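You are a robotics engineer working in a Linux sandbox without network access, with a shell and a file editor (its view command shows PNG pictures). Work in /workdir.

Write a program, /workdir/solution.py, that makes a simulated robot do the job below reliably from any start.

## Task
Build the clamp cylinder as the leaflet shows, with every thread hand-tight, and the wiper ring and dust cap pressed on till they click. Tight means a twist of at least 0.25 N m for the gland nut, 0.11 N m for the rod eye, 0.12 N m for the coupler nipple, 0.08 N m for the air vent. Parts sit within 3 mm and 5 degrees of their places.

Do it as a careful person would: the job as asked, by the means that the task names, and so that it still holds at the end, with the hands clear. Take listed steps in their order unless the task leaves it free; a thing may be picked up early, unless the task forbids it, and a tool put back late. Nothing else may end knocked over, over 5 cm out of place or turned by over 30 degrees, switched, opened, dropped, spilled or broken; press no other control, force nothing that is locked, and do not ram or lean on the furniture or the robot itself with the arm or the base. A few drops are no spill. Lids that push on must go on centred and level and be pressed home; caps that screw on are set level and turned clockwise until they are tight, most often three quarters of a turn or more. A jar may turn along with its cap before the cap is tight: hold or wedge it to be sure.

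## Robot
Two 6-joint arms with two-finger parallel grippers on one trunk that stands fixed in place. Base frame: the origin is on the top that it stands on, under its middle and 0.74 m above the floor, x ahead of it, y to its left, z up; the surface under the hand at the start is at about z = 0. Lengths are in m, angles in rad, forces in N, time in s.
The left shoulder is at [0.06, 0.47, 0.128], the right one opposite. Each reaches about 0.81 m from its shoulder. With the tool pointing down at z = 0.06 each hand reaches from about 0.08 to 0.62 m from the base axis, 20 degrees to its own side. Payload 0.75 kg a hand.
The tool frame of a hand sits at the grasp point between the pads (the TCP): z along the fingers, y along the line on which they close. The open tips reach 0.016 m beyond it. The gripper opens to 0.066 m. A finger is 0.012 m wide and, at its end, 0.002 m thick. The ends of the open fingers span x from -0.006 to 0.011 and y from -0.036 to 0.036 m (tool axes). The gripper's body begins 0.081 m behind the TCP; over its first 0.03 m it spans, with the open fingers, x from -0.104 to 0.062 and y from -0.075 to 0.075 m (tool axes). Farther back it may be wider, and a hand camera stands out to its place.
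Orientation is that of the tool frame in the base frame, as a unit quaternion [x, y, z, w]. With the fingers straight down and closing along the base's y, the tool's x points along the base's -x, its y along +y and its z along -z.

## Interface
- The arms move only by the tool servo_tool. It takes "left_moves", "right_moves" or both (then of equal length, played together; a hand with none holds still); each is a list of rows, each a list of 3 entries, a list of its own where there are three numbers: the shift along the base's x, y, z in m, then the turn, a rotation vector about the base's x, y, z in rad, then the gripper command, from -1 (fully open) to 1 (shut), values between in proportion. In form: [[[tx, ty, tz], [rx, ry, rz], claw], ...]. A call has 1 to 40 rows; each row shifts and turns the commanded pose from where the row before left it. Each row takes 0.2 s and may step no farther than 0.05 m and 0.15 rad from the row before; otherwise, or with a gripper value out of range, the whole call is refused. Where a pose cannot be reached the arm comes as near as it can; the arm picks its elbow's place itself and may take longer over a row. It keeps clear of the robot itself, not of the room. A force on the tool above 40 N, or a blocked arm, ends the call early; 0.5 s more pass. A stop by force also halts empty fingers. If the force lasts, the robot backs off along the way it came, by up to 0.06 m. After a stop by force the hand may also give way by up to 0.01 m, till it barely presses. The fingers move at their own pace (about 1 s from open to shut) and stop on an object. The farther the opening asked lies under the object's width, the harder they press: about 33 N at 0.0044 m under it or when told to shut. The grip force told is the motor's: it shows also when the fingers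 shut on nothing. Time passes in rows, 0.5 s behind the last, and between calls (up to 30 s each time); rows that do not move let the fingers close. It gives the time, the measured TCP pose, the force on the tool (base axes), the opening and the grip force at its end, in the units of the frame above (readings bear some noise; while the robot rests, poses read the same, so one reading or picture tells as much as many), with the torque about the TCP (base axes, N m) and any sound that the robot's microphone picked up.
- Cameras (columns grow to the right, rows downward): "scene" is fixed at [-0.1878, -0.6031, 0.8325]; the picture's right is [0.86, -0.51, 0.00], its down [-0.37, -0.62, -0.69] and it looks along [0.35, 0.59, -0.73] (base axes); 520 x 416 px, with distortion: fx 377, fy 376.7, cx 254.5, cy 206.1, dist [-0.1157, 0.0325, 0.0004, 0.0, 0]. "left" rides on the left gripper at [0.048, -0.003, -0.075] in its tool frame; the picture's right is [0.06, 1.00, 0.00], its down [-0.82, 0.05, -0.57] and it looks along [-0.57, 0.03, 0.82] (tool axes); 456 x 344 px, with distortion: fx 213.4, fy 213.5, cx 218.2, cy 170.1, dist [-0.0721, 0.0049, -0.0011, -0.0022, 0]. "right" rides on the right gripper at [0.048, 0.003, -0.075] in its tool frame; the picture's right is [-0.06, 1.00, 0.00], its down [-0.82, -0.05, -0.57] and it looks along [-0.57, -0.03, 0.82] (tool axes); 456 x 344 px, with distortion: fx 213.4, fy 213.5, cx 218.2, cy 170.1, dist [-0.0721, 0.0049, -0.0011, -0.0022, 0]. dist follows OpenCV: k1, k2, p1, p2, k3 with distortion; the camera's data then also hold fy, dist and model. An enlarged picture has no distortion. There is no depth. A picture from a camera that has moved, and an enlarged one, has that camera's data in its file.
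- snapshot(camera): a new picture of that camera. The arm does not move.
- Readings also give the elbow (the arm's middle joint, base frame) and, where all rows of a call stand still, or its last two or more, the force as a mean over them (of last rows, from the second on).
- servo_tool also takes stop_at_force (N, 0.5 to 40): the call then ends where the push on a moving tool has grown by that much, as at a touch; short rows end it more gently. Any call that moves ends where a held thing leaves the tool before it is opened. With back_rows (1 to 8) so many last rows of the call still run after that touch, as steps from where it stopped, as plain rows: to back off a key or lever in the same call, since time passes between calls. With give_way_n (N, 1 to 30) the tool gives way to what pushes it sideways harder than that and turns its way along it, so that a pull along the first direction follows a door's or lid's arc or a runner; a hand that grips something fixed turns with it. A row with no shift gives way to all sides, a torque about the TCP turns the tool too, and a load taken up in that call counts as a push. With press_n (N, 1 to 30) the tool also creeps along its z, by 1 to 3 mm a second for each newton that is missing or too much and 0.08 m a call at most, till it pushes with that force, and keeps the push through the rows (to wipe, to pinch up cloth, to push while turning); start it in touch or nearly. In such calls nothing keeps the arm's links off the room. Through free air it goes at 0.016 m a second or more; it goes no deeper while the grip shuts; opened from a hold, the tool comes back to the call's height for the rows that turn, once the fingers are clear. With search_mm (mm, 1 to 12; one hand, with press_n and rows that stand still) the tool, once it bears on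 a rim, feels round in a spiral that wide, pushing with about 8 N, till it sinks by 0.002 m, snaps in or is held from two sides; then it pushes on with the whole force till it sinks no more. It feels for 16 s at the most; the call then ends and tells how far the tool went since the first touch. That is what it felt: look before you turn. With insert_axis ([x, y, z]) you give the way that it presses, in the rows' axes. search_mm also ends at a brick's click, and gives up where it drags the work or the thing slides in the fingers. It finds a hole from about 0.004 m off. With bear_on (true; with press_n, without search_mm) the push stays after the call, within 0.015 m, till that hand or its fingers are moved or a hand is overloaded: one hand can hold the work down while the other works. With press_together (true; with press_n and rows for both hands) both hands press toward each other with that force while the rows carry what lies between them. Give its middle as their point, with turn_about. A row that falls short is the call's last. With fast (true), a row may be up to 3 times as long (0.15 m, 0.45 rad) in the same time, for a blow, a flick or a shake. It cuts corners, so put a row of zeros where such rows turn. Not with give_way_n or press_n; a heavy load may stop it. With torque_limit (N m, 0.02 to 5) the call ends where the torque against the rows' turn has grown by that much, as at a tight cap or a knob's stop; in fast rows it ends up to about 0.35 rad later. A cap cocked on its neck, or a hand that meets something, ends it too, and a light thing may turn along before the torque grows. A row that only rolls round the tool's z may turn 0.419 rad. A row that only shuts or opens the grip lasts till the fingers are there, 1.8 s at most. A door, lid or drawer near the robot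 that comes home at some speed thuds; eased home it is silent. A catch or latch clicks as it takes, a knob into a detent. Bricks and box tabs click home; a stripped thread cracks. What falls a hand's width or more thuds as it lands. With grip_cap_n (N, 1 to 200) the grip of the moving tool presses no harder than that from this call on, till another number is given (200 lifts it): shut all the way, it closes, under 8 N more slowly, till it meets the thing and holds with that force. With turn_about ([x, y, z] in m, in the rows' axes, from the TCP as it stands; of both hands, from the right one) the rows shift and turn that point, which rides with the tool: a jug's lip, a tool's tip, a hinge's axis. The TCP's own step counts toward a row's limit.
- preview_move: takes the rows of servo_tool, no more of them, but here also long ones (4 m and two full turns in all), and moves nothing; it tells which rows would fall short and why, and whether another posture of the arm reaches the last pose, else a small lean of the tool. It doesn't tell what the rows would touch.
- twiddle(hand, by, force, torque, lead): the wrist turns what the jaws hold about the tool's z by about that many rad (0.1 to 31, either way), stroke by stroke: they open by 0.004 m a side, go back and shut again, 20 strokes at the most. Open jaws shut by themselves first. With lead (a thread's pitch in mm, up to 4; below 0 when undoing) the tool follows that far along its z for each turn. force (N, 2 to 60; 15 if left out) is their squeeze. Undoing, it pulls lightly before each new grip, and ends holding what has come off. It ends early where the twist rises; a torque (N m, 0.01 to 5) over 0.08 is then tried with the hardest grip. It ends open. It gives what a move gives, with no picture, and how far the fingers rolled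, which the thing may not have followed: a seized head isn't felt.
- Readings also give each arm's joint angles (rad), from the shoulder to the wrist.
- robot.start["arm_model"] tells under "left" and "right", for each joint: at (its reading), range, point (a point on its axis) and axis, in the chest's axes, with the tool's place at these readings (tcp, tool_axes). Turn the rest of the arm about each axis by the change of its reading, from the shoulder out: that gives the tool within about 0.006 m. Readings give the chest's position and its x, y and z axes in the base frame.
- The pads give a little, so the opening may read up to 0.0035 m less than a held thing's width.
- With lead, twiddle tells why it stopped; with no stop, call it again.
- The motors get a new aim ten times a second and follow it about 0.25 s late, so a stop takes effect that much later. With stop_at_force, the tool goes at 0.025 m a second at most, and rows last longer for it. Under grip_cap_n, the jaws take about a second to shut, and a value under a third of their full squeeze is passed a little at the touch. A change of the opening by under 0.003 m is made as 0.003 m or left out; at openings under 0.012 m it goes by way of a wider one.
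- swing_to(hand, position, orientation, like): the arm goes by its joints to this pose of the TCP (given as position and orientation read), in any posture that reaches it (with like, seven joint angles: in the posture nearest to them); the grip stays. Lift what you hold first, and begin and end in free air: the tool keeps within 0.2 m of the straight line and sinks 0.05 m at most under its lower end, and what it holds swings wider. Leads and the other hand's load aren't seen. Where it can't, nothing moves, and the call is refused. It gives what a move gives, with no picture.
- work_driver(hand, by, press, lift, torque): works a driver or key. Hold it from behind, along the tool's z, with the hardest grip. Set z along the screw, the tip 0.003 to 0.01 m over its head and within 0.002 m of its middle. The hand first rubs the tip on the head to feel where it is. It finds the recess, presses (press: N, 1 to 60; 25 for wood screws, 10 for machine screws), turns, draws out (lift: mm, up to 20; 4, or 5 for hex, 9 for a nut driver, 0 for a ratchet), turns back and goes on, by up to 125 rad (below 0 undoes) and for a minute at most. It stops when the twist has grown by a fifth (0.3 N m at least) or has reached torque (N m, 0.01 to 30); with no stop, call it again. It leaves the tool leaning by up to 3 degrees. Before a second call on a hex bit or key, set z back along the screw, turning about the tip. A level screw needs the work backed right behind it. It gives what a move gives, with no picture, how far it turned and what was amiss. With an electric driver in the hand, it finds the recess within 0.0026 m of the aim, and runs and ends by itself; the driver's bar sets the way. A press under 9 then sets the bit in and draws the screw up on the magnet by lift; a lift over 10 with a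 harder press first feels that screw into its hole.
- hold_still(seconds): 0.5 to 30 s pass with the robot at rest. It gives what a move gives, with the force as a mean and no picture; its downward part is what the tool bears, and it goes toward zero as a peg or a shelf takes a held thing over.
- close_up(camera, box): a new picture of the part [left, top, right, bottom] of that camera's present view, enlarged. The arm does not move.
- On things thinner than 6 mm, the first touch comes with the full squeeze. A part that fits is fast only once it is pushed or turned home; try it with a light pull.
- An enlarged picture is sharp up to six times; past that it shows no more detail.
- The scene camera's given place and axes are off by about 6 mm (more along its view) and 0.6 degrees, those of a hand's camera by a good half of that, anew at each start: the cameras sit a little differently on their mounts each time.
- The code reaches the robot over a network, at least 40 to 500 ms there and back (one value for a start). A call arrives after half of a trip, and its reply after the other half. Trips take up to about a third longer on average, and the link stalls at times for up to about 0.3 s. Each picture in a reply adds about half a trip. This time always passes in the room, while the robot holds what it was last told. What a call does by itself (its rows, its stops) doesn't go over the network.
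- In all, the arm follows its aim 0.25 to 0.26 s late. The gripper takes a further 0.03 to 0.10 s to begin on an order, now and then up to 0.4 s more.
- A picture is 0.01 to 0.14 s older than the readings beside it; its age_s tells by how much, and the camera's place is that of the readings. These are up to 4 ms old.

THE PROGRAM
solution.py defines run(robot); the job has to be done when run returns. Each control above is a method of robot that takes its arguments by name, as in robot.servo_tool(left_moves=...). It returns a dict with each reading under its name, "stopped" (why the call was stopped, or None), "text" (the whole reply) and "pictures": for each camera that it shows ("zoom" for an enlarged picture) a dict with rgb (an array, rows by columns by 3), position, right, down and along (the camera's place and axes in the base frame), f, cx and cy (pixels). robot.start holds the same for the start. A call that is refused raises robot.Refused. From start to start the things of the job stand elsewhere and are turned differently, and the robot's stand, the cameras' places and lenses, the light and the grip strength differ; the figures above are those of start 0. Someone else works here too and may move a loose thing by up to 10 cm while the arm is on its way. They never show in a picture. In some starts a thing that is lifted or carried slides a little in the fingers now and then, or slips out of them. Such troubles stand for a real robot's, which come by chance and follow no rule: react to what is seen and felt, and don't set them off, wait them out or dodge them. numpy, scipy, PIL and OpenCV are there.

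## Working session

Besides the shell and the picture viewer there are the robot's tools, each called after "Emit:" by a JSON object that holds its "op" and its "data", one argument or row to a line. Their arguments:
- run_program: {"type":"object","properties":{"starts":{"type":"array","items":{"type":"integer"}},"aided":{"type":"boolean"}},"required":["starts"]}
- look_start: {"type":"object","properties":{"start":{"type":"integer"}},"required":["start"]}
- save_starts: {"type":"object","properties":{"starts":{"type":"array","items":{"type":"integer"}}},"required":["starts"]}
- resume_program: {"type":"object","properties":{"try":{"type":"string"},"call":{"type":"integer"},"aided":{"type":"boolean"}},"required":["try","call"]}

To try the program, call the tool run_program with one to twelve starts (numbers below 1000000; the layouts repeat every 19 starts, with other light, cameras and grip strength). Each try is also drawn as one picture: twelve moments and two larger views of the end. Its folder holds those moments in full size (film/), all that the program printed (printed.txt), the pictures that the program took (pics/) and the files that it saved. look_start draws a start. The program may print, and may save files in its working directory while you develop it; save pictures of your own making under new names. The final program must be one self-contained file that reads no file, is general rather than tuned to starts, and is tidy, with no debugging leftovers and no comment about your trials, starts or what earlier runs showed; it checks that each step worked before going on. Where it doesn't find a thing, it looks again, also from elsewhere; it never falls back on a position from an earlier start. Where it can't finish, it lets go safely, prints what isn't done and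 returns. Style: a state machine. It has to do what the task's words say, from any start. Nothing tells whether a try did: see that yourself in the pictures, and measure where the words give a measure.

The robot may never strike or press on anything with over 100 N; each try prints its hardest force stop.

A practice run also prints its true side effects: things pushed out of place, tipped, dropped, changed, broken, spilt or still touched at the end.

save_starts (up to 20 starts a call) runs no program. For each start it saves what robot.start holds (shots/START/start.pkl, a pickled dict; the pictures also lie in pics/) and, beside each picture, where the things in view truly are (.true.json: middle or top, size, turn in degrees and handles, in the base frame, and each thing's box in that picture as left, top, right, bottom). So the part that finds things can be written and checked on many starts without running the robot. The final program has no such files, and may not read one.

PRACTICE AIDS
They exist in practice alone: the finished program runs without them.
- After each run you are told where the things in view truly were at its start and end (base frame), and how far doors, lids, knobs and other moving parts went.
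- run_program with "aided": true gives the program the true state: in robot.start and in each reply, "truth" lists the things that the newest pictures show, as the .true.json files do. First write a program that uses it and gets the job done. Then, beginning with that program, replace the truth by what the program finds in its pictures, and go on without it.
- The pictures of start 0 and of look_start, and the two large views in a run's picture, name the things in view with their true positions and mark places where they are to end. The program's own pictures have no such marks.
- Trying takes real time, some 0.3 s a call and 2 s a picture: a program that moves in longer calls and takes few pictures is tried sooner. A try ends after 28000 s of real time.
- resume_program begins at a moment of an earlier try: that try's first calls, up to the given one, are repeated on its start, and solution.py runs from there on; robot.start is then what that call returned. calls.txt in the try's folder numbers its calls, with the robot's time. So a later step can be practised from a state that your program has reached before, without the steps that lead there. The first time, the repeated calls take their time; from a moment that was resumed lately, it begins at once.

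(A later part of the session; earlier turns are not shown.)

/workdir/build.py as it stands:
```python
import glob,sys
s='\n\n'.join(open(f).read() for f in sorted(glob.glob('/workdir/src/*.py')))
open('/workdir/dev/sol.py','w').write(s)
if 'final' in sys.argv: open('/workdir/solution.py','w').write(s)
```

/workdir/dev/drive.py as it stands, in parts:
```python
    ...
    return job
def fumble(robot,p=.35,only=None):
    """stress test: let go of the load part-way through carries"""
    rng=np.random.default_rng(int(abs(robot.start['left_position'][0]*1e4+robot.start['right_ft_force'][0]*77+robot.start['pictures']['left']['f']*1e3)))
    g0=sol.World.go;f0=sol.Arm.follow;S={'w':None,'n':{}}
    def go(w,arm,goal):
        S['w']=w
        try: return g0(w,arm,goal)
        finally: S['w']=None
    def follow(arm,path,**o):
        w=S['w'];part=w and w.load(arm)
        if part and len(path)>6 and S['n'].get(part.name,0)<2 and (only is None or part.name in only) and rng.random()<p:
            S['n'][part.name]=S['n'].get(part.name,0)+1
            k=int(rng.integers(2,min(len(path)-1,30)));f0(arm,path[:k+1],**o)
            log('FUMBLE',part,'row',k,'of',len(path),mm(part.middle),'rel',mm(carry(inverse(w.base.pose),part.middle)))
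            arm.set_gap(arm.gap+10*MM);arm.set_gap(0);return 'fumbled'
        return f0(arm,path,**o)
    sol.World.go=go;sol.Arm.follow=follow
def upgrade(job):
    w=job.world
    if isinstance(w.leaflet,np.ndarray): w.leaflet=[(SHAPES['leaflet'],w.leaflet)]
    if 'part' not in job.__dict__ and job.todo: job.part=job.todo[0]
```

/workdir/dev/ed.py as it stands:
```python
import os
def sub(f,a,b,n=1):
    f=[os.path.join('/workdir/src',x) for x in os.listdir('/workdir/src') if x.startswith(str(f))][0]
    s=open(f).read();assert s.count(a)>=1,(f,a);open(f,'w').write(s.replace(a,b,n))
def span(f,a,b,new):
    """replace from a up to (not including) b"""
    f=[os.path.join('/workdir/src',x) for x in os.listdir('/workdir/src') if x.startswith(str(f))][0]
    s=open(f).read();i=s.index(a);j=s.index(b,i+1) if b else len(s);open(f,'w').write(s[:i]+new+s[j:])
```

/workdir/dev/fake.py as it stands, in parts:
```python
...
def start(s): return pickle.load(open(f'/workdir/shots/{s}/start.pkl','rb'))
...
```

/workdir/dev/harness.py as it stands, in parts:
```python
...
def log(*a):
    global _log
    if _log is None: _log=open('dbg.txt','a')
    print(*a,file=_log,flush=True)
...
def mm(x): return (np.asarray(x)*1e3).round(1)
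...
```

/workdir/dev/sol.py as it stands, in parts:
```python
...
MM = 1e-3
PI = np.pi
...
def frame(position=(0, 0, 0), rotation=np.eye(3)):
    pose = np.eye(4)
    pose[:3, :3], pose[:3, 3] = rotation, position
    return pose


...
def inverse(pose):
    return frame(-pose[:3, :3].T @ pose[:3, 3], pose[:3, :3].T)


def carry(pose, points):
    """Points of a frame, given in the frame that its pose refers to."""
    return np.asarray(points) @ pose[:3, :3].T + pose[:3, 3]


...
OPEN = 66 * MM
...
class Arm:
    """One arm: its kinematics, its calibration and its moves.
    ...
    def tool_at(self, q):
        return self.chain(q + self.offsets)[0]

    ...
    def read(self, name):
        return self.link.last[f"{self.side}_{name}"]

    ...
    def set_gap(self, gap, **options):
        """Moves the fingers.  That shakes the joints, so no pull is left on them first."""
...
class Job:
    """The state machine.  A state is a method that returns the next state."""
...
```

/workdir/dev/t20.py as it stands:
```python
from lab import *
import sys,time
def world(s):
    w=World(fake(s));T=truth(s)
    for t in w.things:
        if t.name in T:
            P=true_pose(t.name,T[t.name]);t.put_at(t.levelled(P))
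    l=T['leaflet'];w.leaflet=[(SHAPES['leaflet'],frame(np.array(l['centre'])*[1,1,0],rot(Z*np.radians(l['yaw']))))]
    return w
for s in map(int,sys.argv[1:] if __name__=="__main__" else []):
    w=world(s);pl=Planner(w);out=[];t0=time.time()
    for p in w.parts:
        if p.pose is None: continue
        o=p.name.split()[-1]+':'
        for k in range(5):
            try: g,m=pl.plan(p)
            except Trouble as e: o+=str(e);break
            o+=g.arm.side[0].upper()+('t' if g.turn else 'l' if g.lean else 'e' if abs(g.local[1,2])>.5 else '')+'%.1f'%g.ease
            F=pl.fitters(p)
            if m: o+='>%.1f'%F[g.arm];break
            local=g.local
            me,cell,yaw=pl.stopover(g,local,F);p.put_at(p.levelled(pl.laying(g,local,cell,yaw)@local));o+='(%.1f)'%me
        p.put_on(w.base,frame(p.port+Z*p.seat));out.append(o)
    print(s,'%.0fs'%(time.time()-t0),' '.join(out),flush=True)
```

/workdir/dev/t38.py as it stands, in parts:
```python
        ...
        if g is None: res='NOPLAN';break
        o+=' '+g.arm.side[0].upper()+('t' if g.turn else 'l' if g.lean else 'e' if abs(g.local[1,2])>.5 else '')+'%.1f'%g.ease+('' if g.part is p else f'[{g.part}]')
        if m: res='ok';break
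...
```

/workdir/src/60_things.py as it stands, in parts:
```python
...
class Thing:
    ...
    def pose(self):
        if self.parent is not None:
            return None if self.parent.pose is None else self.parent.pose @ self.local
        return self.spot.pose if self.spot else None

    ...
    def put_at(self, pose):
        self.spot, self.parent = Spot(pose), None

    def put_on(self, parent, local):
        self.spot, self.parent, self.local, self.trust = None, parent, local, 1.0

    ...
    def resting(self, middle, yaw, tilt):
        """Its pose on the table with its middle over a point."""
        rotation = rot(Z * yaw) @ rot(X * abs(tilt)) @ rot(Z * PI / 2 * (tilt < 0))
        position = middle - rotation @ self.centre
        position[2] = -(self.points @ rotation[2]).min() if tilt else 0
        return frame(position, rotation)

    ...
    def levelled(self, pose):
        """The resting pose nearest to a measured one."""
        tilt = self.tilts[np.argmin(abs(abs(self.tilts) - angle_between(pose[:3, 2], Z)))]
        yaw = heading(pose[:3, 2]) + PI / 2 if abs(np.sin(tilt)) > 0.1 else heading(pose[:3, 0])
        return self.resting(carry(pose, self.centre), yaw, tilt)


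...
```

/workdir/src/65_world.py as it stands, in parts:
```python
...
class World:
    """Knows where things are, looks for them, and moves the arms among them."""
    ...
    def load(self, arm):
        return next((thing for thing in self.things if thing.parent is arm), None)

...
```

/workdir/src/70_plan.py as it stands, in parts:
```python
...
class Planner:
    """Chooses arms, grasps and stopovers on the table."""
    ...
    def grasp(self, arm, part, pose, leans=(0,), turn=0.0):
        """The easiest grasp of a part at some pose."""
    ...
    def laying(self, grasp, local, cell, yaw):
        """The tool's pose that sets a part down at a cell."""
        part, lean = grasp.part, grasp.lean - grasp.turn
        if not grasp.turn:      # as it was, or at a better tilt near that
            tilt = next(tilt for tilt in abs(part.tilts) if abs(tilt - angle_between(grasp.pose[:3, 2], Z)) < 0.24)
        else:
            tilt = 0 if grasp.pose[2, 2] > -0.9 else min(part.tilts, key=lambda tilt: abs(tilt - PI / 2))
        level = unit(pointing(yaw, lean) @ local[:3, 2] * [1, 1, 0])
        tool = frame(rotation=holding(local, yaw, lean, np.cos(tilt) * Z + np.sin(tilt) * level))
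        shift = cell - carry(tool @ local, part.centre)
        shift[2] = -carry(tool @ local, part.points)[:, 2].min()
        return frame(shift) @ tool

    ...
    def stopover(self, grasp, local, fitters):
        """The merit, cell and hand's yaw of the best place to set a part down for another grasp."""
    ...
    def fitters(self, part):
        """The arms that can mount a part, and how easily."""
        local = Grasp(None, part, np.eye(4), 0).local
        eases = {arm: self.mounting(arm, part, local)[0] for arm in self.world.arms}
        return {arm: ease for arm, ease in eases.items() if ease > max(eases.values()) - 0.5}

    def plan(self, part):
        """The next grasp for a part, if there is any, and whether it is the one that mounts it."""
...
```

```bash
cd /workdir/dev; python3 - <<'E'
from ed import *
sub(70,"tilt = 0 if grasp.pose[2, 2] > -0.9 else min(part.tilts, key=lambda tilt: abs(tilt - PI / 2))","tilt = 0 if grasp.pose[2, 2] > -0.9 else PI / 2")
s=open('drive.py').read()
i=s.index('def fumble');j=s.index('def upgrade')
s=s[:i]+'''def fumble(robot,p=.5,only=None,most=3,skip=True):
    """stress test: let go of the load part-way through carries"""
    rng=np.random.default_rng(int(abs(robot.start['left_position'][0]*1e4+robot.start['right_ft_force'][0]*77+robot.start['pictures']['left']['f']*1e3)))
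    g0=sol.World.go;f0=sol.Arm.follow;S={'w':None,'n':{}}
    def go(w,arm,goal):
        S['w']=w
        try: return g0(w,arm,goal)
        finally: S['w']=None
    def follow(arm,path,**o):
        w=S['w'];part=w and w.load(arm)
        if part and len(path)>6 and S['n'].get(part.name,0)<most and (only is None or part.name in only) and rng.random()<p*len(path)/20:
            S['n'][part.name]=S['n'].get(part.name,0)+1
            k=int(rng.integers(0,min(len(path)-3,34)));c0=arm.link.call;wide=float(np.clip(1-2*(arm.gap+12*MM)/OPEN,-1,1))
            def call(control,**a):
                for row in a[arm.side+'_moves'][k:]: row[2]=wide
                return c0(control,**a)
            at=carry(arm.tool_at(path[k])@part.local,part.centre)
            log('FUMBLE',part,'row',k,'of',len(path),mm(at),'rel',mm(carry(inverse(w.base.pose),at)))
            arm.link.call=call
            try: f0(arm,path[:k+4],**o)
            finally: del arm.link.call
            arm.set_gap(0);S['job'].efforts=0;return 'fumbled'
        return f0(arm,path,**o)
    sol.World.go=go;sol.Arm.follow=follow
    c0=sol.Job.choose;s0=sol.Job.stop
    def choose(job): S['job']=job;return c0(job)
    def stop(job):
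        r=s0(job)
        if skip and job.todo:
            p=job.todo.pop(0);log('SKIPPED',p);print('SKIPPED',p);job.efforts=job.planner.carries=0
            if p.pose is None: p.put_at(frame([0,0,-1]))
            if p.name in('piston rod','gland nut'): job.todo.clear()
            if p.name=='coupler nipple': job.todo.pop(0)
            return job.choose
    sol.Job.choose=choose;sol.Job.stop=stop
'''+s[j:]
open('drive.py','w').write(s)
E
cd ..; python3 build.py; cd dev; cat > t39.py <<'E'
# offline: every part at every tilt in free space
from t20 import *
for s in map(int,sys.argv[1:]):
  for k in range(11):
    for ti in range(4):
        w=world(s)
        for p in w.parts[:k]: p.put_on(w.base,frame(p.port+Z*p.seat))
        p=w.parts[k]
        if ti>=len(p.tilts) or p.pose is None: continue
        pl=Planner(w);p.put_at(p.resting(p.middle,1.+k,p.tilts[ti]));o='';t0=time.time();res='LOOP'
        for it in range(5):
            g,m=pl.plan(p)
            if g is None: res='NOPLAN';break
            o+=' '+g.arm.side[0].upper()+('t' if g.turn else 'l' if g.lean else 'e' if abs(g.local[1,2])>.5 else '')+'%.1f'%g.ease+('' if g.part is p else f'[{g.part}]')
            if m: res='ok';break
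            q=g.part;me,cell,y=pl.stopover(g,g.local,pl.fitters(q))
            if cell is None: res='NOCELL';break
            pl.carries+=not g.turn;q.put_at(q.levelled(pl.laying(g,g.local,cell,y)@g.local))
        print(res,s,p,round(np.degrees(p.tilts[ti])),o,'%.0fs'%(time.time()-t0),flush=True)
E
(timeout 500 python3 t39.py 15 > /tmp/a.txt 2>&1 & timeout 500 python3 t39.py 3 > /tmp/b.txt 2>&1; wait); cat /tmp/a.txt /tmp/b.txt
```

```text
ok 15 air vent 90  Rl0.7 Rt0.7 R1.0 7s
ok 15 air vent 0  R0.7 0s
ok 15 air vent 180  L0.9 Lt0.7 Lt0.6 L1.0 35s
ok 15 coupler nipple 90  R1.0 Rt0.7 R1.0 5s
ok 15 coupler nipple 103  R1.0 Rt0.7 R1.0 5s
ok 15 coupler nipple 0  R0.9 0s
ok 15 coupler nipple 180  Rt0.7 Rt0.7 R1.0 10s
ok 15 piston rod 0  R1.0 0s
ok 15 piston rod 95  R0.9 Rt0.7 R1.0 5s
ok 15 stop tube 0  Ll0.8 R0.9 1s
ok 15 stop tube 90  Ll0.3 Rt0.7 R1.0 4s
ok 15 return spring 0  L1.0 R0.8 1s
ok 15 return spring 90  Lt0.7 R0.8 1s
ok 15 guide bush 0  L1.0 R0.8 1s
ok 15 guide bush 180  Lt0.7 Lt0.7 R0.8 27s
ok 15 guide bush 77  L1.0 Lt0.7 R0.8 5s
ok 15 rod seal 0  L1.0 R1.0 1s
ok 15 rod seal 90  Lt0.7 R1.0 3s
ok 15 gland nut 0  R1.0 0s
ok 15 gland nut 180  Rt0.7 Rt0.7 R1.0 26s
ok 15 gland nut 90  Rt0.5 R1.0 1s
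ok 15 wiper ring 0  R0.9 0s
ok 15 wiper ring 180  Rt0.7 Rt0.6 R1.0 30s
ok 15 wiper ring 90  R0.9 Rt0.7 R1.0 5s
ok 15 rod eye 97  R1.0 Rt0.7 R0.9 3s
ok 15 rod eye 0  R0.9 0s
ok 15 rod eye -82  R1.0 Rt0.7 R1.0 3s
ok 3 air vent 90  Rt0.7 R1.0 1s
ok 3 air vent 0  R0.7 0s
ok 3 air vent 180  Rt0.7 Rt0.7 R1.0 20s
ok 3 coupler nipple 90  Rl-0.4 Lt0.7 L1.0 4s
ok 3 coupler nipple 103  Rl-0.4 Lt0.7 L1.0 3s
ok 3 coupler nipple 0  R0.5 L0.9 1s
ok 3 coupler nipple 180  Rl0.6 Lt0.7 Lt0.6 L1.0 28s
ok 3 dust cap 0  R1.0 L1.0 2s
ok 3 dust cap 180  Rt0.7 Rt0.7 L1.0 35s
ok 3 dust cap 90  Rt-0.1 L1.0 2s
ok 3 piston rod 0  L1.0 0s
ok 3 piston rod 95  L1.0 Lt0.7 L1.0 4s
ok 3 stop tube 0  L1.0 0s
ok 3 stop tube 90  L0.9 Lt0.7 L1.0 5s
ok 3 return spring 0  L1.0 0s
ok 3 return spring 90  Lt0.7 L1.0 1s
ok 3 guide bush 0  L1.0 0s
ok 3 guide bush 180  Lt0.7 Lt0.7 L1.0 23s
ok 3 guide bush 77  Lt0.1 L1.0 1s
ok 3 rod seal 0  L0.4 0s
ok 3 rod seal 90  Ll0.3 Lt0.7 L1.0 5s
ok 3 gland nut 0  L0.9 0s
ok 3 gland nut 180  Rt0.7 Lt0.7 L1.0 56s
ok 3 gland nut 90  R1.0 Lt0.7 L1.0 6s
ok 3 wiper ring 0  R1.0 L1.0 2s
ok 3 wiper ring 180  Rt0.7 Lt0.7 L1.0 60s
ok 3 wiper ring 90  Rt0.7 L1.0 2s
ok 3 rod eye 97  Rt0.7 L0.9 0s
ok 3 rod eye 0  R1.0 L0.9 1s
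ok 3 rod eye -82  Rt0.7 L0.8 1s
```

```bash
cd /workdir; cat solution.py; cd /tmp/smoke; cat s.py | head -20; timeout 300 python3 s.py /workdir/runs/044_start33 | tail -5
```

```text
import sys; sys.path.insert(0,'/workdir/dev')
from drive import *
def run(robot): fumble(robot);drive(robot)
import sys; sys.path.insert(0,'/workdir/dev')
import drive,rep
drive.instrument()
for d in sys.argv[1:]:
    w,V,r=rep.replay(d);print(rep.report(d,w))
body:6/1.12 hold:9/1.16 vent:8/1.07 nipp:11/0.88 cap:8/1.11 rod:7/1.27 tube:5/1.15 spri:5/1.15 bush:6/1.13 seal:4/1.13 nut:9/1.15 ring:7/1.02 eye:11/1.03
```

Emit:
{"op": "run_program", "data": {
  "starts": [90,91,92,93,94,95]
}}

```text
start 90: the program ran to its end; ended at 2333 s after 1239 calls; force stops 0; side effects: none; picture: runs/053_start90/film.png
truly, at the start (base frame, m): cylinder body middle [0.272, 0.081, 0.056], turned 158.0 degrees; piston rod middle [0.297, -0.066, 0.08], turned 75.0 degrees; stop tube middle [0.178, 0.282, 0.015], turned 148.0 degrees; return spring middle [0.316, 0.212, 0.027], turned 153.0 degrees; guide bush middle [0.119, 0.187, 0.011], turned -7.0 degrees; rod seal middle [0.164, 0.354, 0.004], turned 88.0 degrees; coupler nipple middle [0.008, -0.275, 0.011], turned -107.0 degrees; air vent middle [0.088, -0.08, 0.009], turned 7.0 degrees; dust cap middle [0.133, -0.067, 0.011], turned 21.0 degrees; gland nut middle [0.246, -0.206, 0.02], turned 146.0 degrees; wiper ring middle [0.14, 0.001, 0.006], turned -73.0 degrees; rod eye middle [0.219, -0.311, 0.011], turned -75.0 degrees; leaflet middle [0.51, 0.231, 0.133], turned -94.0 degrees; fitting holder middle [0.1, -0.225, 0.01], turned -90.0 degrees
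truly, at the end (base frame, m): cylinder body middle [0.272, 0.082, 0.056], turned 158.0 degrees; piston rod middle [0.283, 0.078, 0.104], turned -18.0 degrees; guide bush middle [0.283, 0.078, 0.109], turned 9.0 degrees; rod seal middle [0.283, 0.078, 0.124], turned -63.0 degrees; coupler nipple middle [0.214, 0.105, 0.063], turned 45.0 degrees; air vent middle [0.339, 0.055, 0.095], turned -74.0 degrees; dust cap middle [0.214, 0.105, 0.076], turned 37.0 degrees; gland nut middle [0.283, 0.078, 0.119], turned 121.0 degrees; wiper ring middle [0.283, 0.078, 0.139], turned -44.0 degrees; rod eye middle [0.283, 0.078, 0.195], turned -19.0 degrees; leaflet middle [0.51, 0.231, 0.133], turned -94.0 degrees; fitting holder middle [0.106, -0.225, 0.01], turned -94.0 degrees
set_down: fumbled
set_down: fumbled
insert: fumbled
set_down: fumbled
set_down: fumbled
set_down: fumbled
set_down: fumbled
insert: fumbled
insert: fumbled
insert: fumbled
insert: fumbled
insert: fumbled
insert: fumbled
set_down: fumbled
set_down: fumbled
set_down: fumbled
set_down: fumbled
set_down: fumbled
The cylinder is built.

start 91: the program ran to its end; ended at 2326 s after 1409 calls; force stops 6, the hardest at 48 N; side effects: none; picture: runs/053_start91/film.png
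truly, at the start (base frame, m): cylinder body middle [0.255, -0.035, 0.056], turned -158.0 degrees; piston rod middle [0.115, 0.022, 0.08], turned 133.0 degrees; stop tube middle [0.142, 0.358, 0.015], turned 16.0 degrees; return spring middle [0.091, 0.275, 0.027], turned 54.0 degrees; guide bush middle [0.25, 0.284, 0.011], turned 13.0 degrees; rod seal middle [0.007, 0.193, 0.004], turned -66.0 degrees; coupler nipple middle [0.284, -0.276, 0.011], turned -150.0 degrees; air vent middle [0.113, -0.05, 0.009], turned 156.0 degrees; dust cap middle [0.017, -0.259, 0.011], turned -166.0 degrees; gland nut middle [0.352, -0.265, 0.02], turned -15.0 degrees; wiper ring middle [0.17, -0.289, 0.006], turned -153.0 degrees; rod eye middle [0.354, -0.414, 0.011], turned 63.0 degrees; fitting holder middle [0.1, -0.225, 0.01], turned -90.0 degrees; leaflet middle [0.494, 0.232, 0.133], turned -89.0 degrees
truly, at the end (base frame, m): cylinder body middle [0.255, -0.038, 0.056], turned -162.0 degrees; piston rod middle [0.266, -0.034, 0.104], turned 96.0 degrees; guide bush middle [0.266, -0.035, 0.109], turned -53.0 degrees; rod seal middle [0.266, -0.034, 0.124], turned -120.0 degrees; coupler nipple middle [0.195, -0.058, 0.063], turned -17.0 degrees; air vent middle [0.323, -0.016, 0.095], turned 102.0 degrees; dust cap middle [0.195, -0.058, 0.076], turned 115.0 degrees; gland nut middle [0.266, -0.035, 0.119], turned -1.0 degrees; wiper ring middle [0.266, -0.035, 0.139], turned -96.0 degrees; rod eye middle [0.266, -0.034, 0.195], turned -160.0 degrees; leaflet middle [0.494, 0.232, 0.133], turned -89.0 degrees; fitting holder middle [0.1, -0.225, 0.01], turned -90.0 degrees
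set_down: stopped in row 4 (left hand): the force on the tool passed its limit at 40 N (the readings are from after the stop); the commanded pose is now the measured one
set_down: stopped in row 4 (left hand): the force on the tool passed its limit at 46 N (the readings are from after the stop); the commanded pose is now the measured one
set_down: stopped in row 4 (left hand): the force on the tool passed its limit at 46 N (the readings are from after the stop); the commanded pose is now the measured one
set_down: stopped in row 4 (left hand): the force on the tool passed its limit at 43 N (the readings are from after the stop); the commanded pose is now the measured one
set_down: stopped in row 4 (left hand): the force on the tool passed its limit at 48 N (the readings are from after the stop); the commanded pose is now the measured one
set_down: stopped in row 4 (left hand): the force on the tool passed its limit at 43 N (the readings are from after the stop); the commanded pose is now the measured one
set_down: fumbled
set_down: fumbled
set_down: fumbled
set_down: fumbled
insert: fumbled
set_down: fumbled
insert: fumbled
set_down: fumbled
set_down: the dust cap is not where it was
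set_down: fumbled
insert: fumbled
insert: fumbled
set_down: fumbled
pick: the rod seal is not where it was
pick: stopped in row 8 (right hand): the held thing left the tool; the commanded pose is now the measured one
insert: fumbled
insert: fumbled
set_down: fumbled
set_down: fumbled
insert: fumbled
The cylinder is built.

start 92: the program ran to its end; ended at 1172 s after 635 calls; force stops 0; side effects: none; picture: runs/053_start92/film.png
truly, at the start (base frame, m): cylinder body middle [0.204, 0.225, 0.056], turned 91.0 degrees; piston rod middle [0.068, 0.28, 0.08], turned -121.0 degrees; stop tube middle [0.058, 0.072, 0.015], turned 32.0 degrees; return spring middle [0.263, 0.403, 0.027], turned 37.0 degrees; guide bush middle [0.339, 0.229, 0.011], turned -172.0 degrees; rod seal middle [0.086, 0.179, 0.004], turned -53.0 degrees; coupler nipple middle [0.166, -0.37, 0.011], turned -94.0 degrees; air vent middle [0.277, -0.068, 0.009], turned -30.0 degrees; dust cap middle [0.382, -0.137, 0.011], turned -15.0 degrees; gland nut middle [0.174, 0.065, 0.02], turned 116.0 degrees; wiper ring middle [0.004, -0.19, 0.006], turned -59.0 degrees; rod eye middle [0.34, 0.038, 0.011], turned -67.0 degrees; leaflet middle [0.501, 0.219, 0.133], turned -94.0 degrees
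truly, at the end (base frame, m): cylinder body middle [0.202, 0.227, 0.056], turned 91.0 degrees; piston rod middle [-0.004, 0.304, 0.014], turned -14.0 degrees; stop tube middle [0.058, 0.072, 0.015], turned 32.0 degrees; return spring middle [0.263, 0.403, 0.027], turned 37.0 degrees; guide bush middle [0.339, 0.229, 0.011], turned -172.0 degrees; rod seal middle [0.086, 0.179, 0.004], turned -53.0 degrees; coupler nipple middle [0.201, 0.29, 0.063], turned 47.0 degrees; air vent middle [0.204, 0.156, 0.095], turned 46.0 degrees; dust cap middle [0.201, 0.29, 0.076], turned 44.0 degrees; gland nut middle [0.323, 0.492, 0.02], turned -170.0 degrees; wiper ring middle [0.004, -0.19, 0.006], turned -59.0 degrees; rod eye middle [0.334, 0.038, 0.011], turned -65.0 degrees; leaflet middle [0.501, 0.219, 0.133], turned -94.0 degrees
set_down: fumbled
set_down: fumbled
set_down: fumbled
set_down: fumbled
set_down: fumbled
set_down: fumbled
insert: fumbled
pick: the fingers did not close on the piston rod
pick: the fingers did not close on the piston rod
pick: the fingers did not close on the piston rod
pick: the fingers did not close on the piston rod
pick: the fingers did not close on the piston rod
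pick: the fingers did not close on the piston rod
pick: the fingers did not close on the piston rod
pick: the fingers did not close on the piston rod
pick: the fingers did not close on the piston rod
SKIPPED piston rod
The cylinder is built.

start 93: the program ran to its end; ended at 2477 s after 1424 calls; force stops 0; side effects: hc nipple was dropped, not set down; hc gland was dropped, not set down; picture: runs/053_start93/film.png
truly, at the start (base frame, m): cylinder body middle [0.31, -0.066, 0.056], turned 100.0 degrees; piston rod middle [0.124, 0.03, 0.08], turned 48.0 degrees; stop tube middle [0.265, 0.103, 0.015], turned 126.0 degrees; return spring middle [-0.002, 0.279, 0.027], turned 39.0 degrees; guide bush middle [0.237, 0.358, 0.011], turned -159.0 degrees; rod seal middle [0.321, 0.335, 0.004], turned -10.0 degrees; coupler nipple middle [0.193, 0.061, 0.011], turned -53.0 degrees; air vent middle [0.223, -0.058, 0.009], turned 91.0 degrees; dust cap middle [0.16, -0.387, 0.011], turned 19.0 degrees; gland nut middle [0.182, -0.288, 0.02], turned 175.0 degrees; wiper ring middle [0.432, -0.269, 0.006], turned -3.0 degrees; rod eye middle [0.134, -0.099, 0.011], turned 143.0 degrees; leaflet middle [0.487, 0.192, 0.133], turned -91.0 degrees; fitting holder middle [0.1, -0.225, 0.01], turned -90.0 degrees
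truly, at the end (base frame, m): cylinder body middle [0.309, -0.067, 0.056], turned 99.0 degrees; piston rod middle [0.311, -0.078, 0.104], turned -89.0 degrees; coupler nipple middle [0.299, -0.005, 0.063], turned 165.0 degrees; air vent middle [0.321, -0.138, 0.095], turned 28.0 degrees; dust cap middle [0.299, -0.005, 0.076], turned 17.0 degrees; gland nut middle [0.311, -0.078, 0.119], turned -164.0 degrees; wiper ring middle [0.311, -0.078, 0.139], turned 25.0 degrees; rod eye middle [0.311, -0.078, 0.195], turned -79.0 degrees; leaflet middle [0.487, 0.192, 0.133], turned -91.0 degrees; fitting holder middle [0.1, -0.225, 0.01], turned -90.0 degrees
set_down: fumbled
set_down: fumbled
insert: fumbled
set_down: fumbled
set_down: fumbled
set_down: fumbled
set_down: fumbled
insert: fumbled
set_down: fumbled
set_down: fumbled
set_down: fumbled
insert: fumbled
insert: fumbled
insert: fumbled
choose: the gland nut is nowhere to be seen
check: the gland nut is not in its place
set_down: fumbled
set_down: fumbled
The cylinder is built.

start 94: the program ran to its end; ended at 2660 s after 1318 calls; force stops 0; side effects: hc eye was dropped, not set down; hc gland was dropped, not set down; picture: runs/053_start94/film.png
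truly, at the start (base frame, m): cylinder body middle [0.237, -0.069, 0.056], turned -25.0 degrees; piston rod middle [0.085, 0.034, 0.08], turned 169.0 degrees; stop tube middle [0.286, 0.18, 0.015], turned -157.0 degrees; return spring middle [0.303, 0.082, 0.027], turned 64.0 degrees; guide bush middle [0.219, 0.198, 0.011], turned -122.0 degrees; rod seal middle [0.179, 0.105, 0.004], turned -89.0 degrees; coupler nipple middle [0.232, 0.107, 0.011], turned -32.0 degrees; air vent middle [0.255, -0.388, 0.009], turned 174.0 degrees; dust cap middle [0.338, -0.187, 0.011], turned 115.0 degrees; gland nut middle [0.145, -0.355, 0.02], turned 26.0 degrees; wiper ring middle [0.09, -0.068, 0.006], turned -103.0 degrees; rod eye middle [0.219, -0.215, 0.011], turned 35.0 degrees; leaflet middle [0.483, 0.087, 0.133], turned -80.0 degrees; fitting holder middle [0.1, -0.225, 0.01], turned -90.0 degrees
truly, at the end (base frame, m): cylinder body middle [0.236, -0.071, 0.056], turned -24.0 degrees; piston rod middle [0.225, -0.066, 0.104], turned 86.0 degrees; guide bush middle [0.225, -0.066, 0.109], turned -165.0 degrees; rod seal middle [0.225, -0.066, 0.124], turned -133.0 degrees; coupler nipple middle [0.293, -0.096, 0.063], turned 104.0 degrees; air vent middle [0.17, -0.041, 0.095], turned -119.0 degrees; dust cap middle [0.293, -0.096, 0.076], turned 129.0 degrees; gland nut middle [0.225, -0.066, 0.119], turned -68.0 degrees; wiper ring middle [0.225, -0.066, 0.139], turned 167.0 degrees; rod eye middle [0.225, -0.066, 0.195], turned -23.0 degrees; fitting holder middle [0.1, -0.225, 0.01], turned -90.0 degrees
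set_down: fumbled
set_down: fumbled
set_down: fumbled
pick: the coupler nipple is not where it was
insert: fumbled
insert: fumbled
set_down: fumbled
insert: fumbled
insert: fumbled
insert: fumbled
set_down: fumbled
pick: the gland nut is not where it was
insert: fumbled
insert: fumbled
set_down: fumbled
insert: fumbled
insert: fumbled
The cylinder is built.

start 95: the program ran to its end; ended at 2259 s after 1218 calls; force stops 0; side effects: hc holder was pushed out of place; hc gland was dropped, not set down; hc nipple was dropped, not set down; picture: runs/053_start95/film.png
truly, at the start (base frame, m): cylinder body middle [0.146, 0.085, 0.056], turned 169.0 degrees; piston rod middle [0.275, 0.221, 0.08], turned 23.0 degrees; stop tube middle [0.133, 0.175, 0.015], turned 11.0 degrees; return spring middle [0.21, 0.484, 0.027], turned 54.0 degrees; guide bush middle [0.249, 0.354, 0.011], turned -60.0 degrees; rod seal middle [-0.016, 0.342, 0.004], turned 60.0 degrees; coupler nipple middle [0.318, -0.318, 0.011], turned 7.0 degrees; air vent middle [0.004, -0.335, 0.009], turned -106.0 degrees; dust cap middle [0.288, -0.42, 0.011], turned 97.0 degrees; gland nut middle [0.314, -0.064, 0.02], turned 106.0 degrees; wiper ring middle [0.204, -0.043, 0.006], turned 122.0 degrees; rod eye middle [0.039, -0.128, 0.011], turned -89.0 degrees; leaflet middle [0.489, 0.137, 0.133], turned -97.0 degrees; fitting holder middle [0.1, -0.225, 0.01], turned -90.0 degrees
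truly, at the end (base frame, m): cylinder body middle [0.145, 0.088, 0.056], turned 168.0 degrees; piston rod middle [0.157, 0.086, 0.104], turned -13.0 degrees; coupler nipple middle [0.084, 0.101, 0.063], turned -46.0 degrees; air vent middle [0.216, 0.074, 0.095], turned -30.0 degrees; dust cap middle [0.084, 0.101, 0.076], turned -133.0 degrees; gland nut middle [0.157, 0.086, 0.119], turned -43.0 degrees; wiper ring middle [0.157, 0.086, 0.139], turned 89.0 degrees; rod eye middle [0.084, -0.209, 0.011], turned 142.0 degrees; fitting holder middle [0.101, -0.288, 0.01], turned -83.0 degrees; leaflet middle [0.489, 0.137, 0.133], turned -97.0 degrees
set_down: fumbled
set_down: fumbled
set_down: fumbled
insert: fumbled
set_down: fumbled
set_down: fumbled
insert: fumbled
set_down: fumbled
insert: the dust cap catches on its way
insert: fumbled
pick: the dust cap is not where it was
insert: fumbled
set_down: fumbled
set_down: fumbled
insert: fumbled
set_down: fumbled
set_down: fumbled
set_down: fumbled
choose: no way to take the rod eye
choose: no way to take the rod eye
choose: no way to take the rod eye
choose: no way to take the rod eye
choose: no way to take the rod eye
choose: no way to take the rod eye
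choose: no way to take the rod eye
choose: no way to take the rod eye
choose: no way to take the rod eye
choose: no way to take the rod eye
SKIPPED rod eye
The cylinder is built.
```

```bash
cd /workdir; grep -n -m1 -B22 -A40 "passed its limit" runs/053_start91/dbg.txt | cut -c1-200
```

```text
128-   63 t111 servo r 8  [ 153.4 -121.7  310.9] F 1 1 3 Tz -0.07 roll -1.482 gap 65.9 0   
129-   65 t114 servo r 6  [279.1 -89.8 309.8] F -4 -8 -7 Tz 0.0 roll -1.571 gap 65.9 0   
130-   67 t118 servo r 7  [ 315.1 -214.   307.4] F 3 5 3 Tz -0.11 roll -1.957 gap 65.9 0   
131-   69 t122 servo r 11  [ 133.7 -199.6  310.7] F 0 5 4 Tz -0.11 roll -2.492 gap 65.9 0   
132-== choose air vent call 70 t122 [104.4 -65.4   8.5] tilt 90.0
133-   plan left yaw -1.99 lean 0 turn 0.0 ease 0.84 gap 39.6 mounts False cpu 3.3
134-== pick air vent call 70 t122 [104.4 -65.4   8.5] tilt 90.0
135-   71 t134 servo r 35  [ 314.4 -470.3  311. ] F -4 -0 -4 Tz 0.1 roll -0.052 gap 65.9 0   
136-   72 t140 servo l 26  [115.  -60.   60.7] F 2 -2 2 Tz 0.08 roll -0.485 gap 39.9 0   
137-   zoom 73 air vent q1.15 e0.59 n189 [110.2 -55.3   8.9] 
138-   74 t142 servo l 4  [114.7 -57.8  29.8] F 1 -2 2 Tz 0.05 roll -0.49 gap 39.9 0   
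139-   75 t143 servo l 2  [114.7 -58.9  20.8] F 0 -2 2 Tz 0.0 roll -0.49 gap 39.9 0   
140-   76 t144 servo l 1  [113.4 -57.6  15.2] F 0 1 1 Tz -0.07 roll -0.49 gap 39.9 0   
141-     settled True [ 0.8 -0.3  5.  -0.9 -1.6 -0.8] -> [-0.4  0.9 -0.6  5.5  3.1 -0.2] in 1
142-   77 t145 servo l 2 {'grip_cap_n': 200} [113.3 -57.9  14.7] F 0 1 -1 Tz -0.06 roll -0.49 gap 18.3 29   
143-   78 t147 servo l 8  [113.6 -55.5  43.8] F 0 1 -4 Tz -0.01 roll -0.492 gap 18.3 29   
144-   79 t148 servo l 4  [113.8 -55.5  54.9] F -0 -0 -4 Tz 0.06 roll -0.492 gap 18.3 29   
145-   80 HELD air vent True e [0.63, 0.43, 0.15] n [171, 174] [-12.9   0.4  11.7] axis [999.9   4.  -14.7] change [ -1.1   0.4  -0.7 -11.4  16.8   4.9]
146-== set_down air vent call 80 t148 [103. -64.  49.] tilt 87.8
147-   81 t155 servo l 17  [190.4  64.   53.9] F 1 -1 7 Tz -0.09 roll -1.339 gap 18.3 29   
148-   82 HELD air vent True e [0.66] n [171] [-13.    0.4  11.9] axis [999.7   1.4 -23.7] change [-0.1  0.   0.2 -5.   9.  -2.5]
149-   83 t157 servo l 4  [189.   51.7  51.2] F -2 3 27 Tz -0.11 roll -1.347 gap 18.3 29   
150:   84 t158 servo l 4  [188.1  52.4  50.5] F -1 3 1 Tz -0.02 roll -1.347 gap 18.3 29 stopped in row 4 (left hand): the force on the tool passed its limit at 40 N (the readings are from after the st
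151-!! TROUBLE set_down stopped in row 4 (left hand): the force on the tool passed its limit at 40 N (the readings are from after the stop); the commanded pose is now the measured one
152-== recover air vent call 84 t158 [170.7  46.7  44.6] tilt 92.3
153-   85 t160 servo l 4  [188.3  52.9  60.2] F 0 0 -4 Tz -0.08 roll -1.346 gap 18.3 29   
154-== set_down air vent call 85 t160 [170.6  47.3  54.3] tilt 92.2
155-   86 t163 servo l 6  [189.8  62.1  52.9] F 0 -1 8 Tz -0.06 roll -1.342 gap 18.3 29   
156-   87 HELD air vent True e [0.66] n [171] [-13.    0.5  12. ] axis [999.7   0.1 -22.5] change [-0.   0.   0.  -1.6 -1.2 -1.3]
157-   88 t165 servo l 4  [189.3  53.   51.1] F -1 1 29 Tz -0.27 roll -1.353 gap 18.3 29   
158-   89 t166 servo l 4  [187.7  55.4  50.6] F -0 3 1 Tz -0.04 roll -1.347 gap 18.3 29 stopped in row 4 (left hand): the force on the tool passed its limit at 46 N (the readings are from after the st
159-!! TROUBLE set_down stopped in row 4 (left hand): the force on the tool passed its limit at 46 N (the readings are from after the stop); the commanded pose is now the measured one
160-== recover air vent call 89 t166 [170.3  49.7  44.6] tilt 92.1
161-   90 t168 servo l 4  [187.7  56.2  59.8] F -1 -0 -3 Tz -0.02 roll -1.347 gap 18.3 29   
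162-== set_down air vent call 90 t168 [169.9  50.7  53.7] tilt 92.0
163-   91 t171 servo l 6  [190.6  61.8  53.6] F -0 -1 9 Tz -0.08 roll -1.339 gap 18.3 29   
164-   92 HELD air vent True e [0.68] n [171] [-13.    0.5  12. ] axis [999.7  -0.2 -24.2] change [-0.   0.   0.1 -1.1  1.7 -0.2]
165-   93 t173 servo l 4  [188.8  53.1  51.3] F -1 2 28 Tz -0.24 roll -1.353 gap 18.3 29   
166-   94 t174 servo l 4  [188.4  53.   50.9] F -1 3 1 Tz -0.04 roll -1.351 gap 18.3 29 stopped in row 4 (left hand): the force on the tool passed its limit at 46 N (the readings are from after the st
167-!! TROUBLE set_down stopped in row 4 (left hand): the force on the tool passed its limit at 46 N (the readings are from after the stop); the commanded pose is now the measured one
168-== recover air vent call 94 t174 [171.   47.3  44.9] tilt 92.1
169-   95 t175 servo l 4  [188.1  54.6  61. ] F 0 1 -4 Tz 0.02 roll -1.351 gap 18.3 30   
170-== set_down air vent call 95 t175 [170.3  48.9  54.8] tilt 92.1
171-   96 t179 servo l 6  [192.5  60.   53.7] F -0 0 10 Tz -0.15 roll -1.347 gap 18.3 30   
172-   97 HELD air vent True e [0.67] n [171] [-13.1   0.5  12.2] axis [999.5  -0.1 -32.6] change [-0.1 -0.   0.2  0.5  8.4  0. ]
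173-   98 t180 servo l 4  [190.1  53.7  50.9] F -0 1 29 Tz -0.18 roll -1.361 gap 18.3 29   
174-   99 t182 servo l 4  [189.3  54.5  50.4] F -1 3 1 Tz -0.1 roll -1.36 gap 18.3 29 stopped in row 4 (left hand): the force on the tool passed its limit at 43 N (the readings are from after the stop
175-!! TROUBLE set_down stopped in row 4 (left hand): the force on the tool passed its limit at 43 N (the readings are from after the stop); the commanded pose is now the measured one
176-== recover air vent call 99 t182 [171.6  48.6  44.4] tilt 91.9
177-   100 t183 servo l 4  [189.2  55.9  59.7] F 0 0 -4 Tz -0.02 roll -1.36 gap 18.3 29   
178-== set_down air vent call 100 t183 [171.1  50.1  53.6] tilt 91.8
179-   101 t187 servo l 6  [191.   62.5  53.3] F 0 -1 7 Tz -0.1 roll -1.347 gap 18.3 28   
180-   102 HELD air vent True e [0.66] n [171] [-13.    0.5  12.2] axis [999.1  -0.6 -42.1] change [ 0.1  0.   0.  -1.7  9.6 -0.4]
181-   103 t188 servo l 4  [188.1  52.2  49.7] F -0 1 27 Tz -0.2 roll -1.372 gap 18.3 29   
182-   104 t190 servo l 4  [187.7  53.6  48.9] F 1 0 4 Tz -0.04 roll -1.37 gap 18.3 30 stopped in row 4 (left hand): the force on the tool passed its limit at 48 N (the readings are from after the sto
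183-!! TROUBLE set_down stopped in row 4 (left hand): the force on the tool passed its limit at 48 N (the readings are from after the stop); the commanded pose is now the measured one
184-== recover air vent call 104 t190 [170.2  47.4  43.3] tilt 92.4
185-   105 t191 servo l 4  [187.5  54.7  58.6] F -1 -0 -3 Tz 0.01 roll -1.37 gap 18.3 28   
186-== set_down air vent call 105 t191 [169.5  48.5  52.9] tilt 92.2
187-   106 t194 servo l 6  [191.4  63.2  52.9] F 0 -1 8 Tz -0.1 roll -1.358 gap 18.3 29   
188-   107 HELD air vent True e [0.64, 0.44] n [171, 174] [-13.1   0.5  12.3] axis [999.  -2. -45.] change [-0.1  0.   0.1  2.   2.9 -1.5]
189-   108 t196 servo l 4  [188.5  53.9  49.5] F -1 3 28 Tz -0.17 roll -1.384 gap 18.3 29   
190-   109 t197 servo l 4  [187.9  54.5  49.2] F -1 3 0 Tz -0.05 roll -1.377 gap 18.3 29 stopped in row 4 (left hand): the force on the tool passed its limit at 43 N (the readings are from after the s
```

```bash
cd /workdir; grep -E "FUMBLE|TROUBLE|^== (choose|pick|set_down)|plan " runs/053_start92/dbg.txt | cut -c1-150 | tail -62; grep -m1 -B22 -A5 "did not close on the piston" runs/053_start92/dbg.txt | cut -c1-200
```

```text
== set_down coupler nipple call 392 t716 [ 51.7 296.1  49.8] tilt 89.8
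== choose coupler nipple call 402 t730 [155.7  70.4   0. ] tilt 0.0
   plan left yaw -2.09 lean 0 turn 0.0 ease 0.89 gap 42.0 mounts True cpu 0.4
== pick coupler nipple call 402 t730 [155.7  70.4   0. ] tilt 0.0
== choose dust cap call 473 t880 [ 384.7 -141.3    0. ] tilt 0.0
   plan right yaw 0.79 lean 0 turn 0.0 ease 0.99 gap 42.7 mounts False cpu 0.8
== pick dust cap call 473 t880 [ 384.7 -141.3    0. ] tilt 0.0
== set_down dust cap call 482 t899 [ 384.2 -142.8   32.7] tilt 0.8
== choose dust cap call 492 t910 [139.1 -36.2   0. ] tilt 0.0
   plan left yaw 5.24 lean 0 turn 0.0 ease 0.96 gap 42.9 mounts True cpu 0.2
== pick dust cap call 492 t910 [139.1 -36.2   0. ] tilt 0.0
== choose piston rod call 515 t945 [ 76.4 281.    0. ] tilt 0.0
   plan left yaw 4.71 lean -0.3 turn 0.0 ease 0.87 gap 37.9 mounts False cpu 0.9
== pick piston rod call 515 t945 [ 76.4 281.    0. ] tilt 0.0
== set_down piston rod call 523 t958 [ 76.8 282.1  36.6] tilt 0.3
== choose piston rod call 533 t971 [154.7  55.3   0. ] tilt 0.0
   plan left yaw 4.97 lean 0 turn 0.0 ease 0.99 gap 37.8 mounts True cpu 0.2
== pick piston rod call 533 t971 [154.7  55.3   0. ] tilt 0.0
FUMBLE piston rod row 7 of 11 [199.6 154.6 222.5] rel [-60.2  10.9 222.5]
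!! TROUBLE insert fumbled
== choose piston rod call 546 t990 
   plan left yaw -2.32 lean -0.3 turn 0.0 ease 0.80 gap 59.0 mounts False cpu 8.5
== pick piston rod call 558 t1018 [-38.9 264.5  21.4] tilt 95.0
!! TROUBLE pick the fingers did not close on the piston rod
== choose piston rod call 567 t1041 [-41.  266.9  21.4] tilt 95.0
   plan left yaw 0.80 lean 0.3 turn 0.0 ease 0.59 gap 59.0 mounts False cpu 1.4
== pick piston rod call 567 t1041 [-41.  266.9  21.4] tilt 95.0
== choose piston rod call 569 t1050 [-44.1 253.8  21.4] tilt 95.0
   plan left yaw 0.82 lean 0.3 turn 0.0 ease 0.63 gap 59.0 mounts False cpu 1.4
== pick piston rod call 569 t1050 [-44.1 253.8  21.4] tilt 95.0
!! TROUBLE pick the fingers did not close on the piston rod
== choose piston rod call 577 t1061 [-45.4 252.3  21.4] tilt 95.0
   plan left yaw -2.32 lean 0 turn 0.0 ease 0.43 gap 59.0 mounts False cpu 1.7
== pick piston rod call 577 t1061 [-45.4 252.3  21.4] tilt 95.0
!! TROUBLE pick the fingers did not close on the piston rod
== choose piston rod call 585 t1077 [-47.8 249.3  21.4] tilt 95.0
   plan left yaw -2.32 lean -0.6 turn 0.0 ease 0.23 gap 59.0 mounts False cpu 0.8
== pick piston rod call 585 t1077 [-47.8 249.3  21.4] tilt 95.0
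!! TROUBLE pick the fingers did not close on the piston rod
== choose piston rod call 593 t1088 [-48.6 248.8  21.4] tilt 95.0
   plan left yaw 0.82 lean 0 turn 0.0 ease 0.17 gap 59.0 mounts False cpu 1.4
== pick piston rod call 593 t1088 [-48.6 248.8  21.4] tilt 95.0
!! TROUBLE pick the fingers did not close on the piston rod
== choose piston rod call 601 t1104 [-48.5 248.6  21.4] tilt 95.0
   plan left yaw -2.32 lean 0 turn 0.0 ease -0.06 gap 59.0 mounts False cpu 1.5
== pick piston rod call 601 t1104 [-48.5 248.6  21.4] tilt 95.0
!! TROUBLE pick the fingers did not close on the piston rod
== choose piston rod call 609 t1121 [-48.4 248.7  21.4] tilt 95.0
   plan left yaw -2.32 lean -0.6 turn 0.0 ease -0.27 gap 59.0 mounts False cpu 0.9
== pick piston rod call 609 t1121 [-48.4 248.7  21.4] tilt 95.0
!! TROUBLE pick the fingers did not close on the piston rod
== choose piston rod call 617 t1133 [-48.6 248.6  21.4] tilt 95.0
   plan left yaw 0.82 lean 0 turn 0.0 ease -0.34 gap 59.0 mounts False cpu 1.5
== pick piston rod call 617 t1133 [-48.6 248.6  21.4] tilt 95.0
!! TROUBLE pick the fingers did not close on the piston rod
== choose piston rod call 625 t1149 [-48.5 248.5  21.4] tilt 95.0
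   plan left yaw -2.32 lean 0 turn 0.0 ease -0.55 gap 59.0 mounts False cpu 1.7
== pick piston rod call 625 t1149 [-48.5 248.5  21.4] tilt 95.0
!! TROUBLE pick the fingers did not close on the piston rod
== choose piston rod call 633 t1166 [-48.5 248.5  21.4] tilt 95.0
   plan left yaw -2.32 lean 0 turn 0.0 ease -inf gap 66.0 mounts False cpu 0.0
== choose piston rod call 634 t1171 [-48.5 248.5  21.4] tilt 95.0
   zoom 551 piston rod - 
   zoom 551 stop tube - 
   zoom 551 wiper ring - 
   zoom 552 piston rod q0.75 e0.43 n224 [ 23.1 328.3  14.1] 
   zoom 552 stop tube q0.08 e0.02 n115 [ 52.  352.8  15. ] [31.8 26.3  0.   0.3 -0.7 -0.1]
   zoom 552 gland nut q0.12 e0.05 n246 [-29.6 311.5  19.5] [-54.1 -15.5   0.    0.6   0.2   0. ]
   zoom 552 wiper ring q0.08 e0.02 n161 [ 23.4 341.5   6. ] [12.  16.2 -0.1 -0.1  1.1 -0. ]
   553 t1006 servo l 24  [151.8 133.5 310.4] F -1 6 -4 Tz -0.08 roll 1.059 gap 15.8 0   
   555 t1011 servo l 14  [298.9 467.7 308.4] F 5 0 4 Tz 0.08 roll 0.031 gap 15.8 0   
   556 t1018 servo r 31  [167.3 -42.  309.6] F -0 -6 -4 Tz -0.07 roll -2.025 gap 38.9 0   
   zoom 558 piston rod q1.05 e0.63 n75 [ 31.8 337.7  14.5] 
   zoom 558 stop tube q0.16 e0.04 n70 [ 44.3 350.3  15. ] [18.3 16.7  0.  -0.  -0.7 -0. ]
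   zoom 558 wiper ring q0.06 e0.13 n46 [ 25.5 334.6   6. ] [ 3.5 -8.  -0.  -0.4 -0.6  0. ]
   plan left yaw -2.32 lean -0.3 turn 0.0 ease 0.80 gap 59.0 mounts False cpu 8.5
== pick piston rod call 558 t1018 [-38.9 264.5  21.4] tilt 95.0
   559 t1028 servo r 31  [ 312.2 -461.   308.8] F 5 1 3 Tz 0.07 roll -0.014 gap 38.9 0   
   560 t1034 servo l 23  [ 13.3 332.3  68.8] F 1 -0 2 Tz -0.01 roll -0.262 gap 58.7 0   
   562 t1036 servo l 4  [ 14.3 333.2  38. ] F 1 -0 3 Tz -0.06 roll -0.244 gap 58.7 0   
   563 t1036 servo l 1  [ 13.9 334.   29.5] F 1 -1 3 Tz 0.05 roll -0.232 gap 58.7 0   
   564 t1037 servo l 1  [ 13.4 332.8  25.6] F 0 -1 3 Tz 0.08 roll -0.232 gap 58.7 0   
     settled True [-0.1  0.8  4.1  0.2 -6.2 -3.5] -> [-0.7 -0.4  0.3 -3.6 -2.3 -3.1] in 1
   565 t1038 servo l 2 {'grip_cap_n': 200} [ 14.3 333.1  25.2] F -2 -1 0 Tz -0.06 roll -0.244 gap 17.5 33   
!! TROUBLE pick the fingers did not close on the piston rod
== recover piston rod call 565 t1038 [-41.  266.9  21.4] tilt 95.0
   566 t1039 servo l 2  [ 14.2 332.8  25.1] F -2 -3 -2 Tz 0.04 roll -0.246 gap 33.7 0   
   567 t1041 servo l 6  [ 14.2 333.8  54.3] F -0 -0 -4 Tz 0.04 roll -0.255 gap 33.7 0   
== choose piston rod call 567 t1041 [-41.  266.9  21.4] tilt 95.0
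   plan left yaw 0.80 lean 0.3 turn 0.0 ease 0.59 gap 59.0 mounts False cpu 1.4
```

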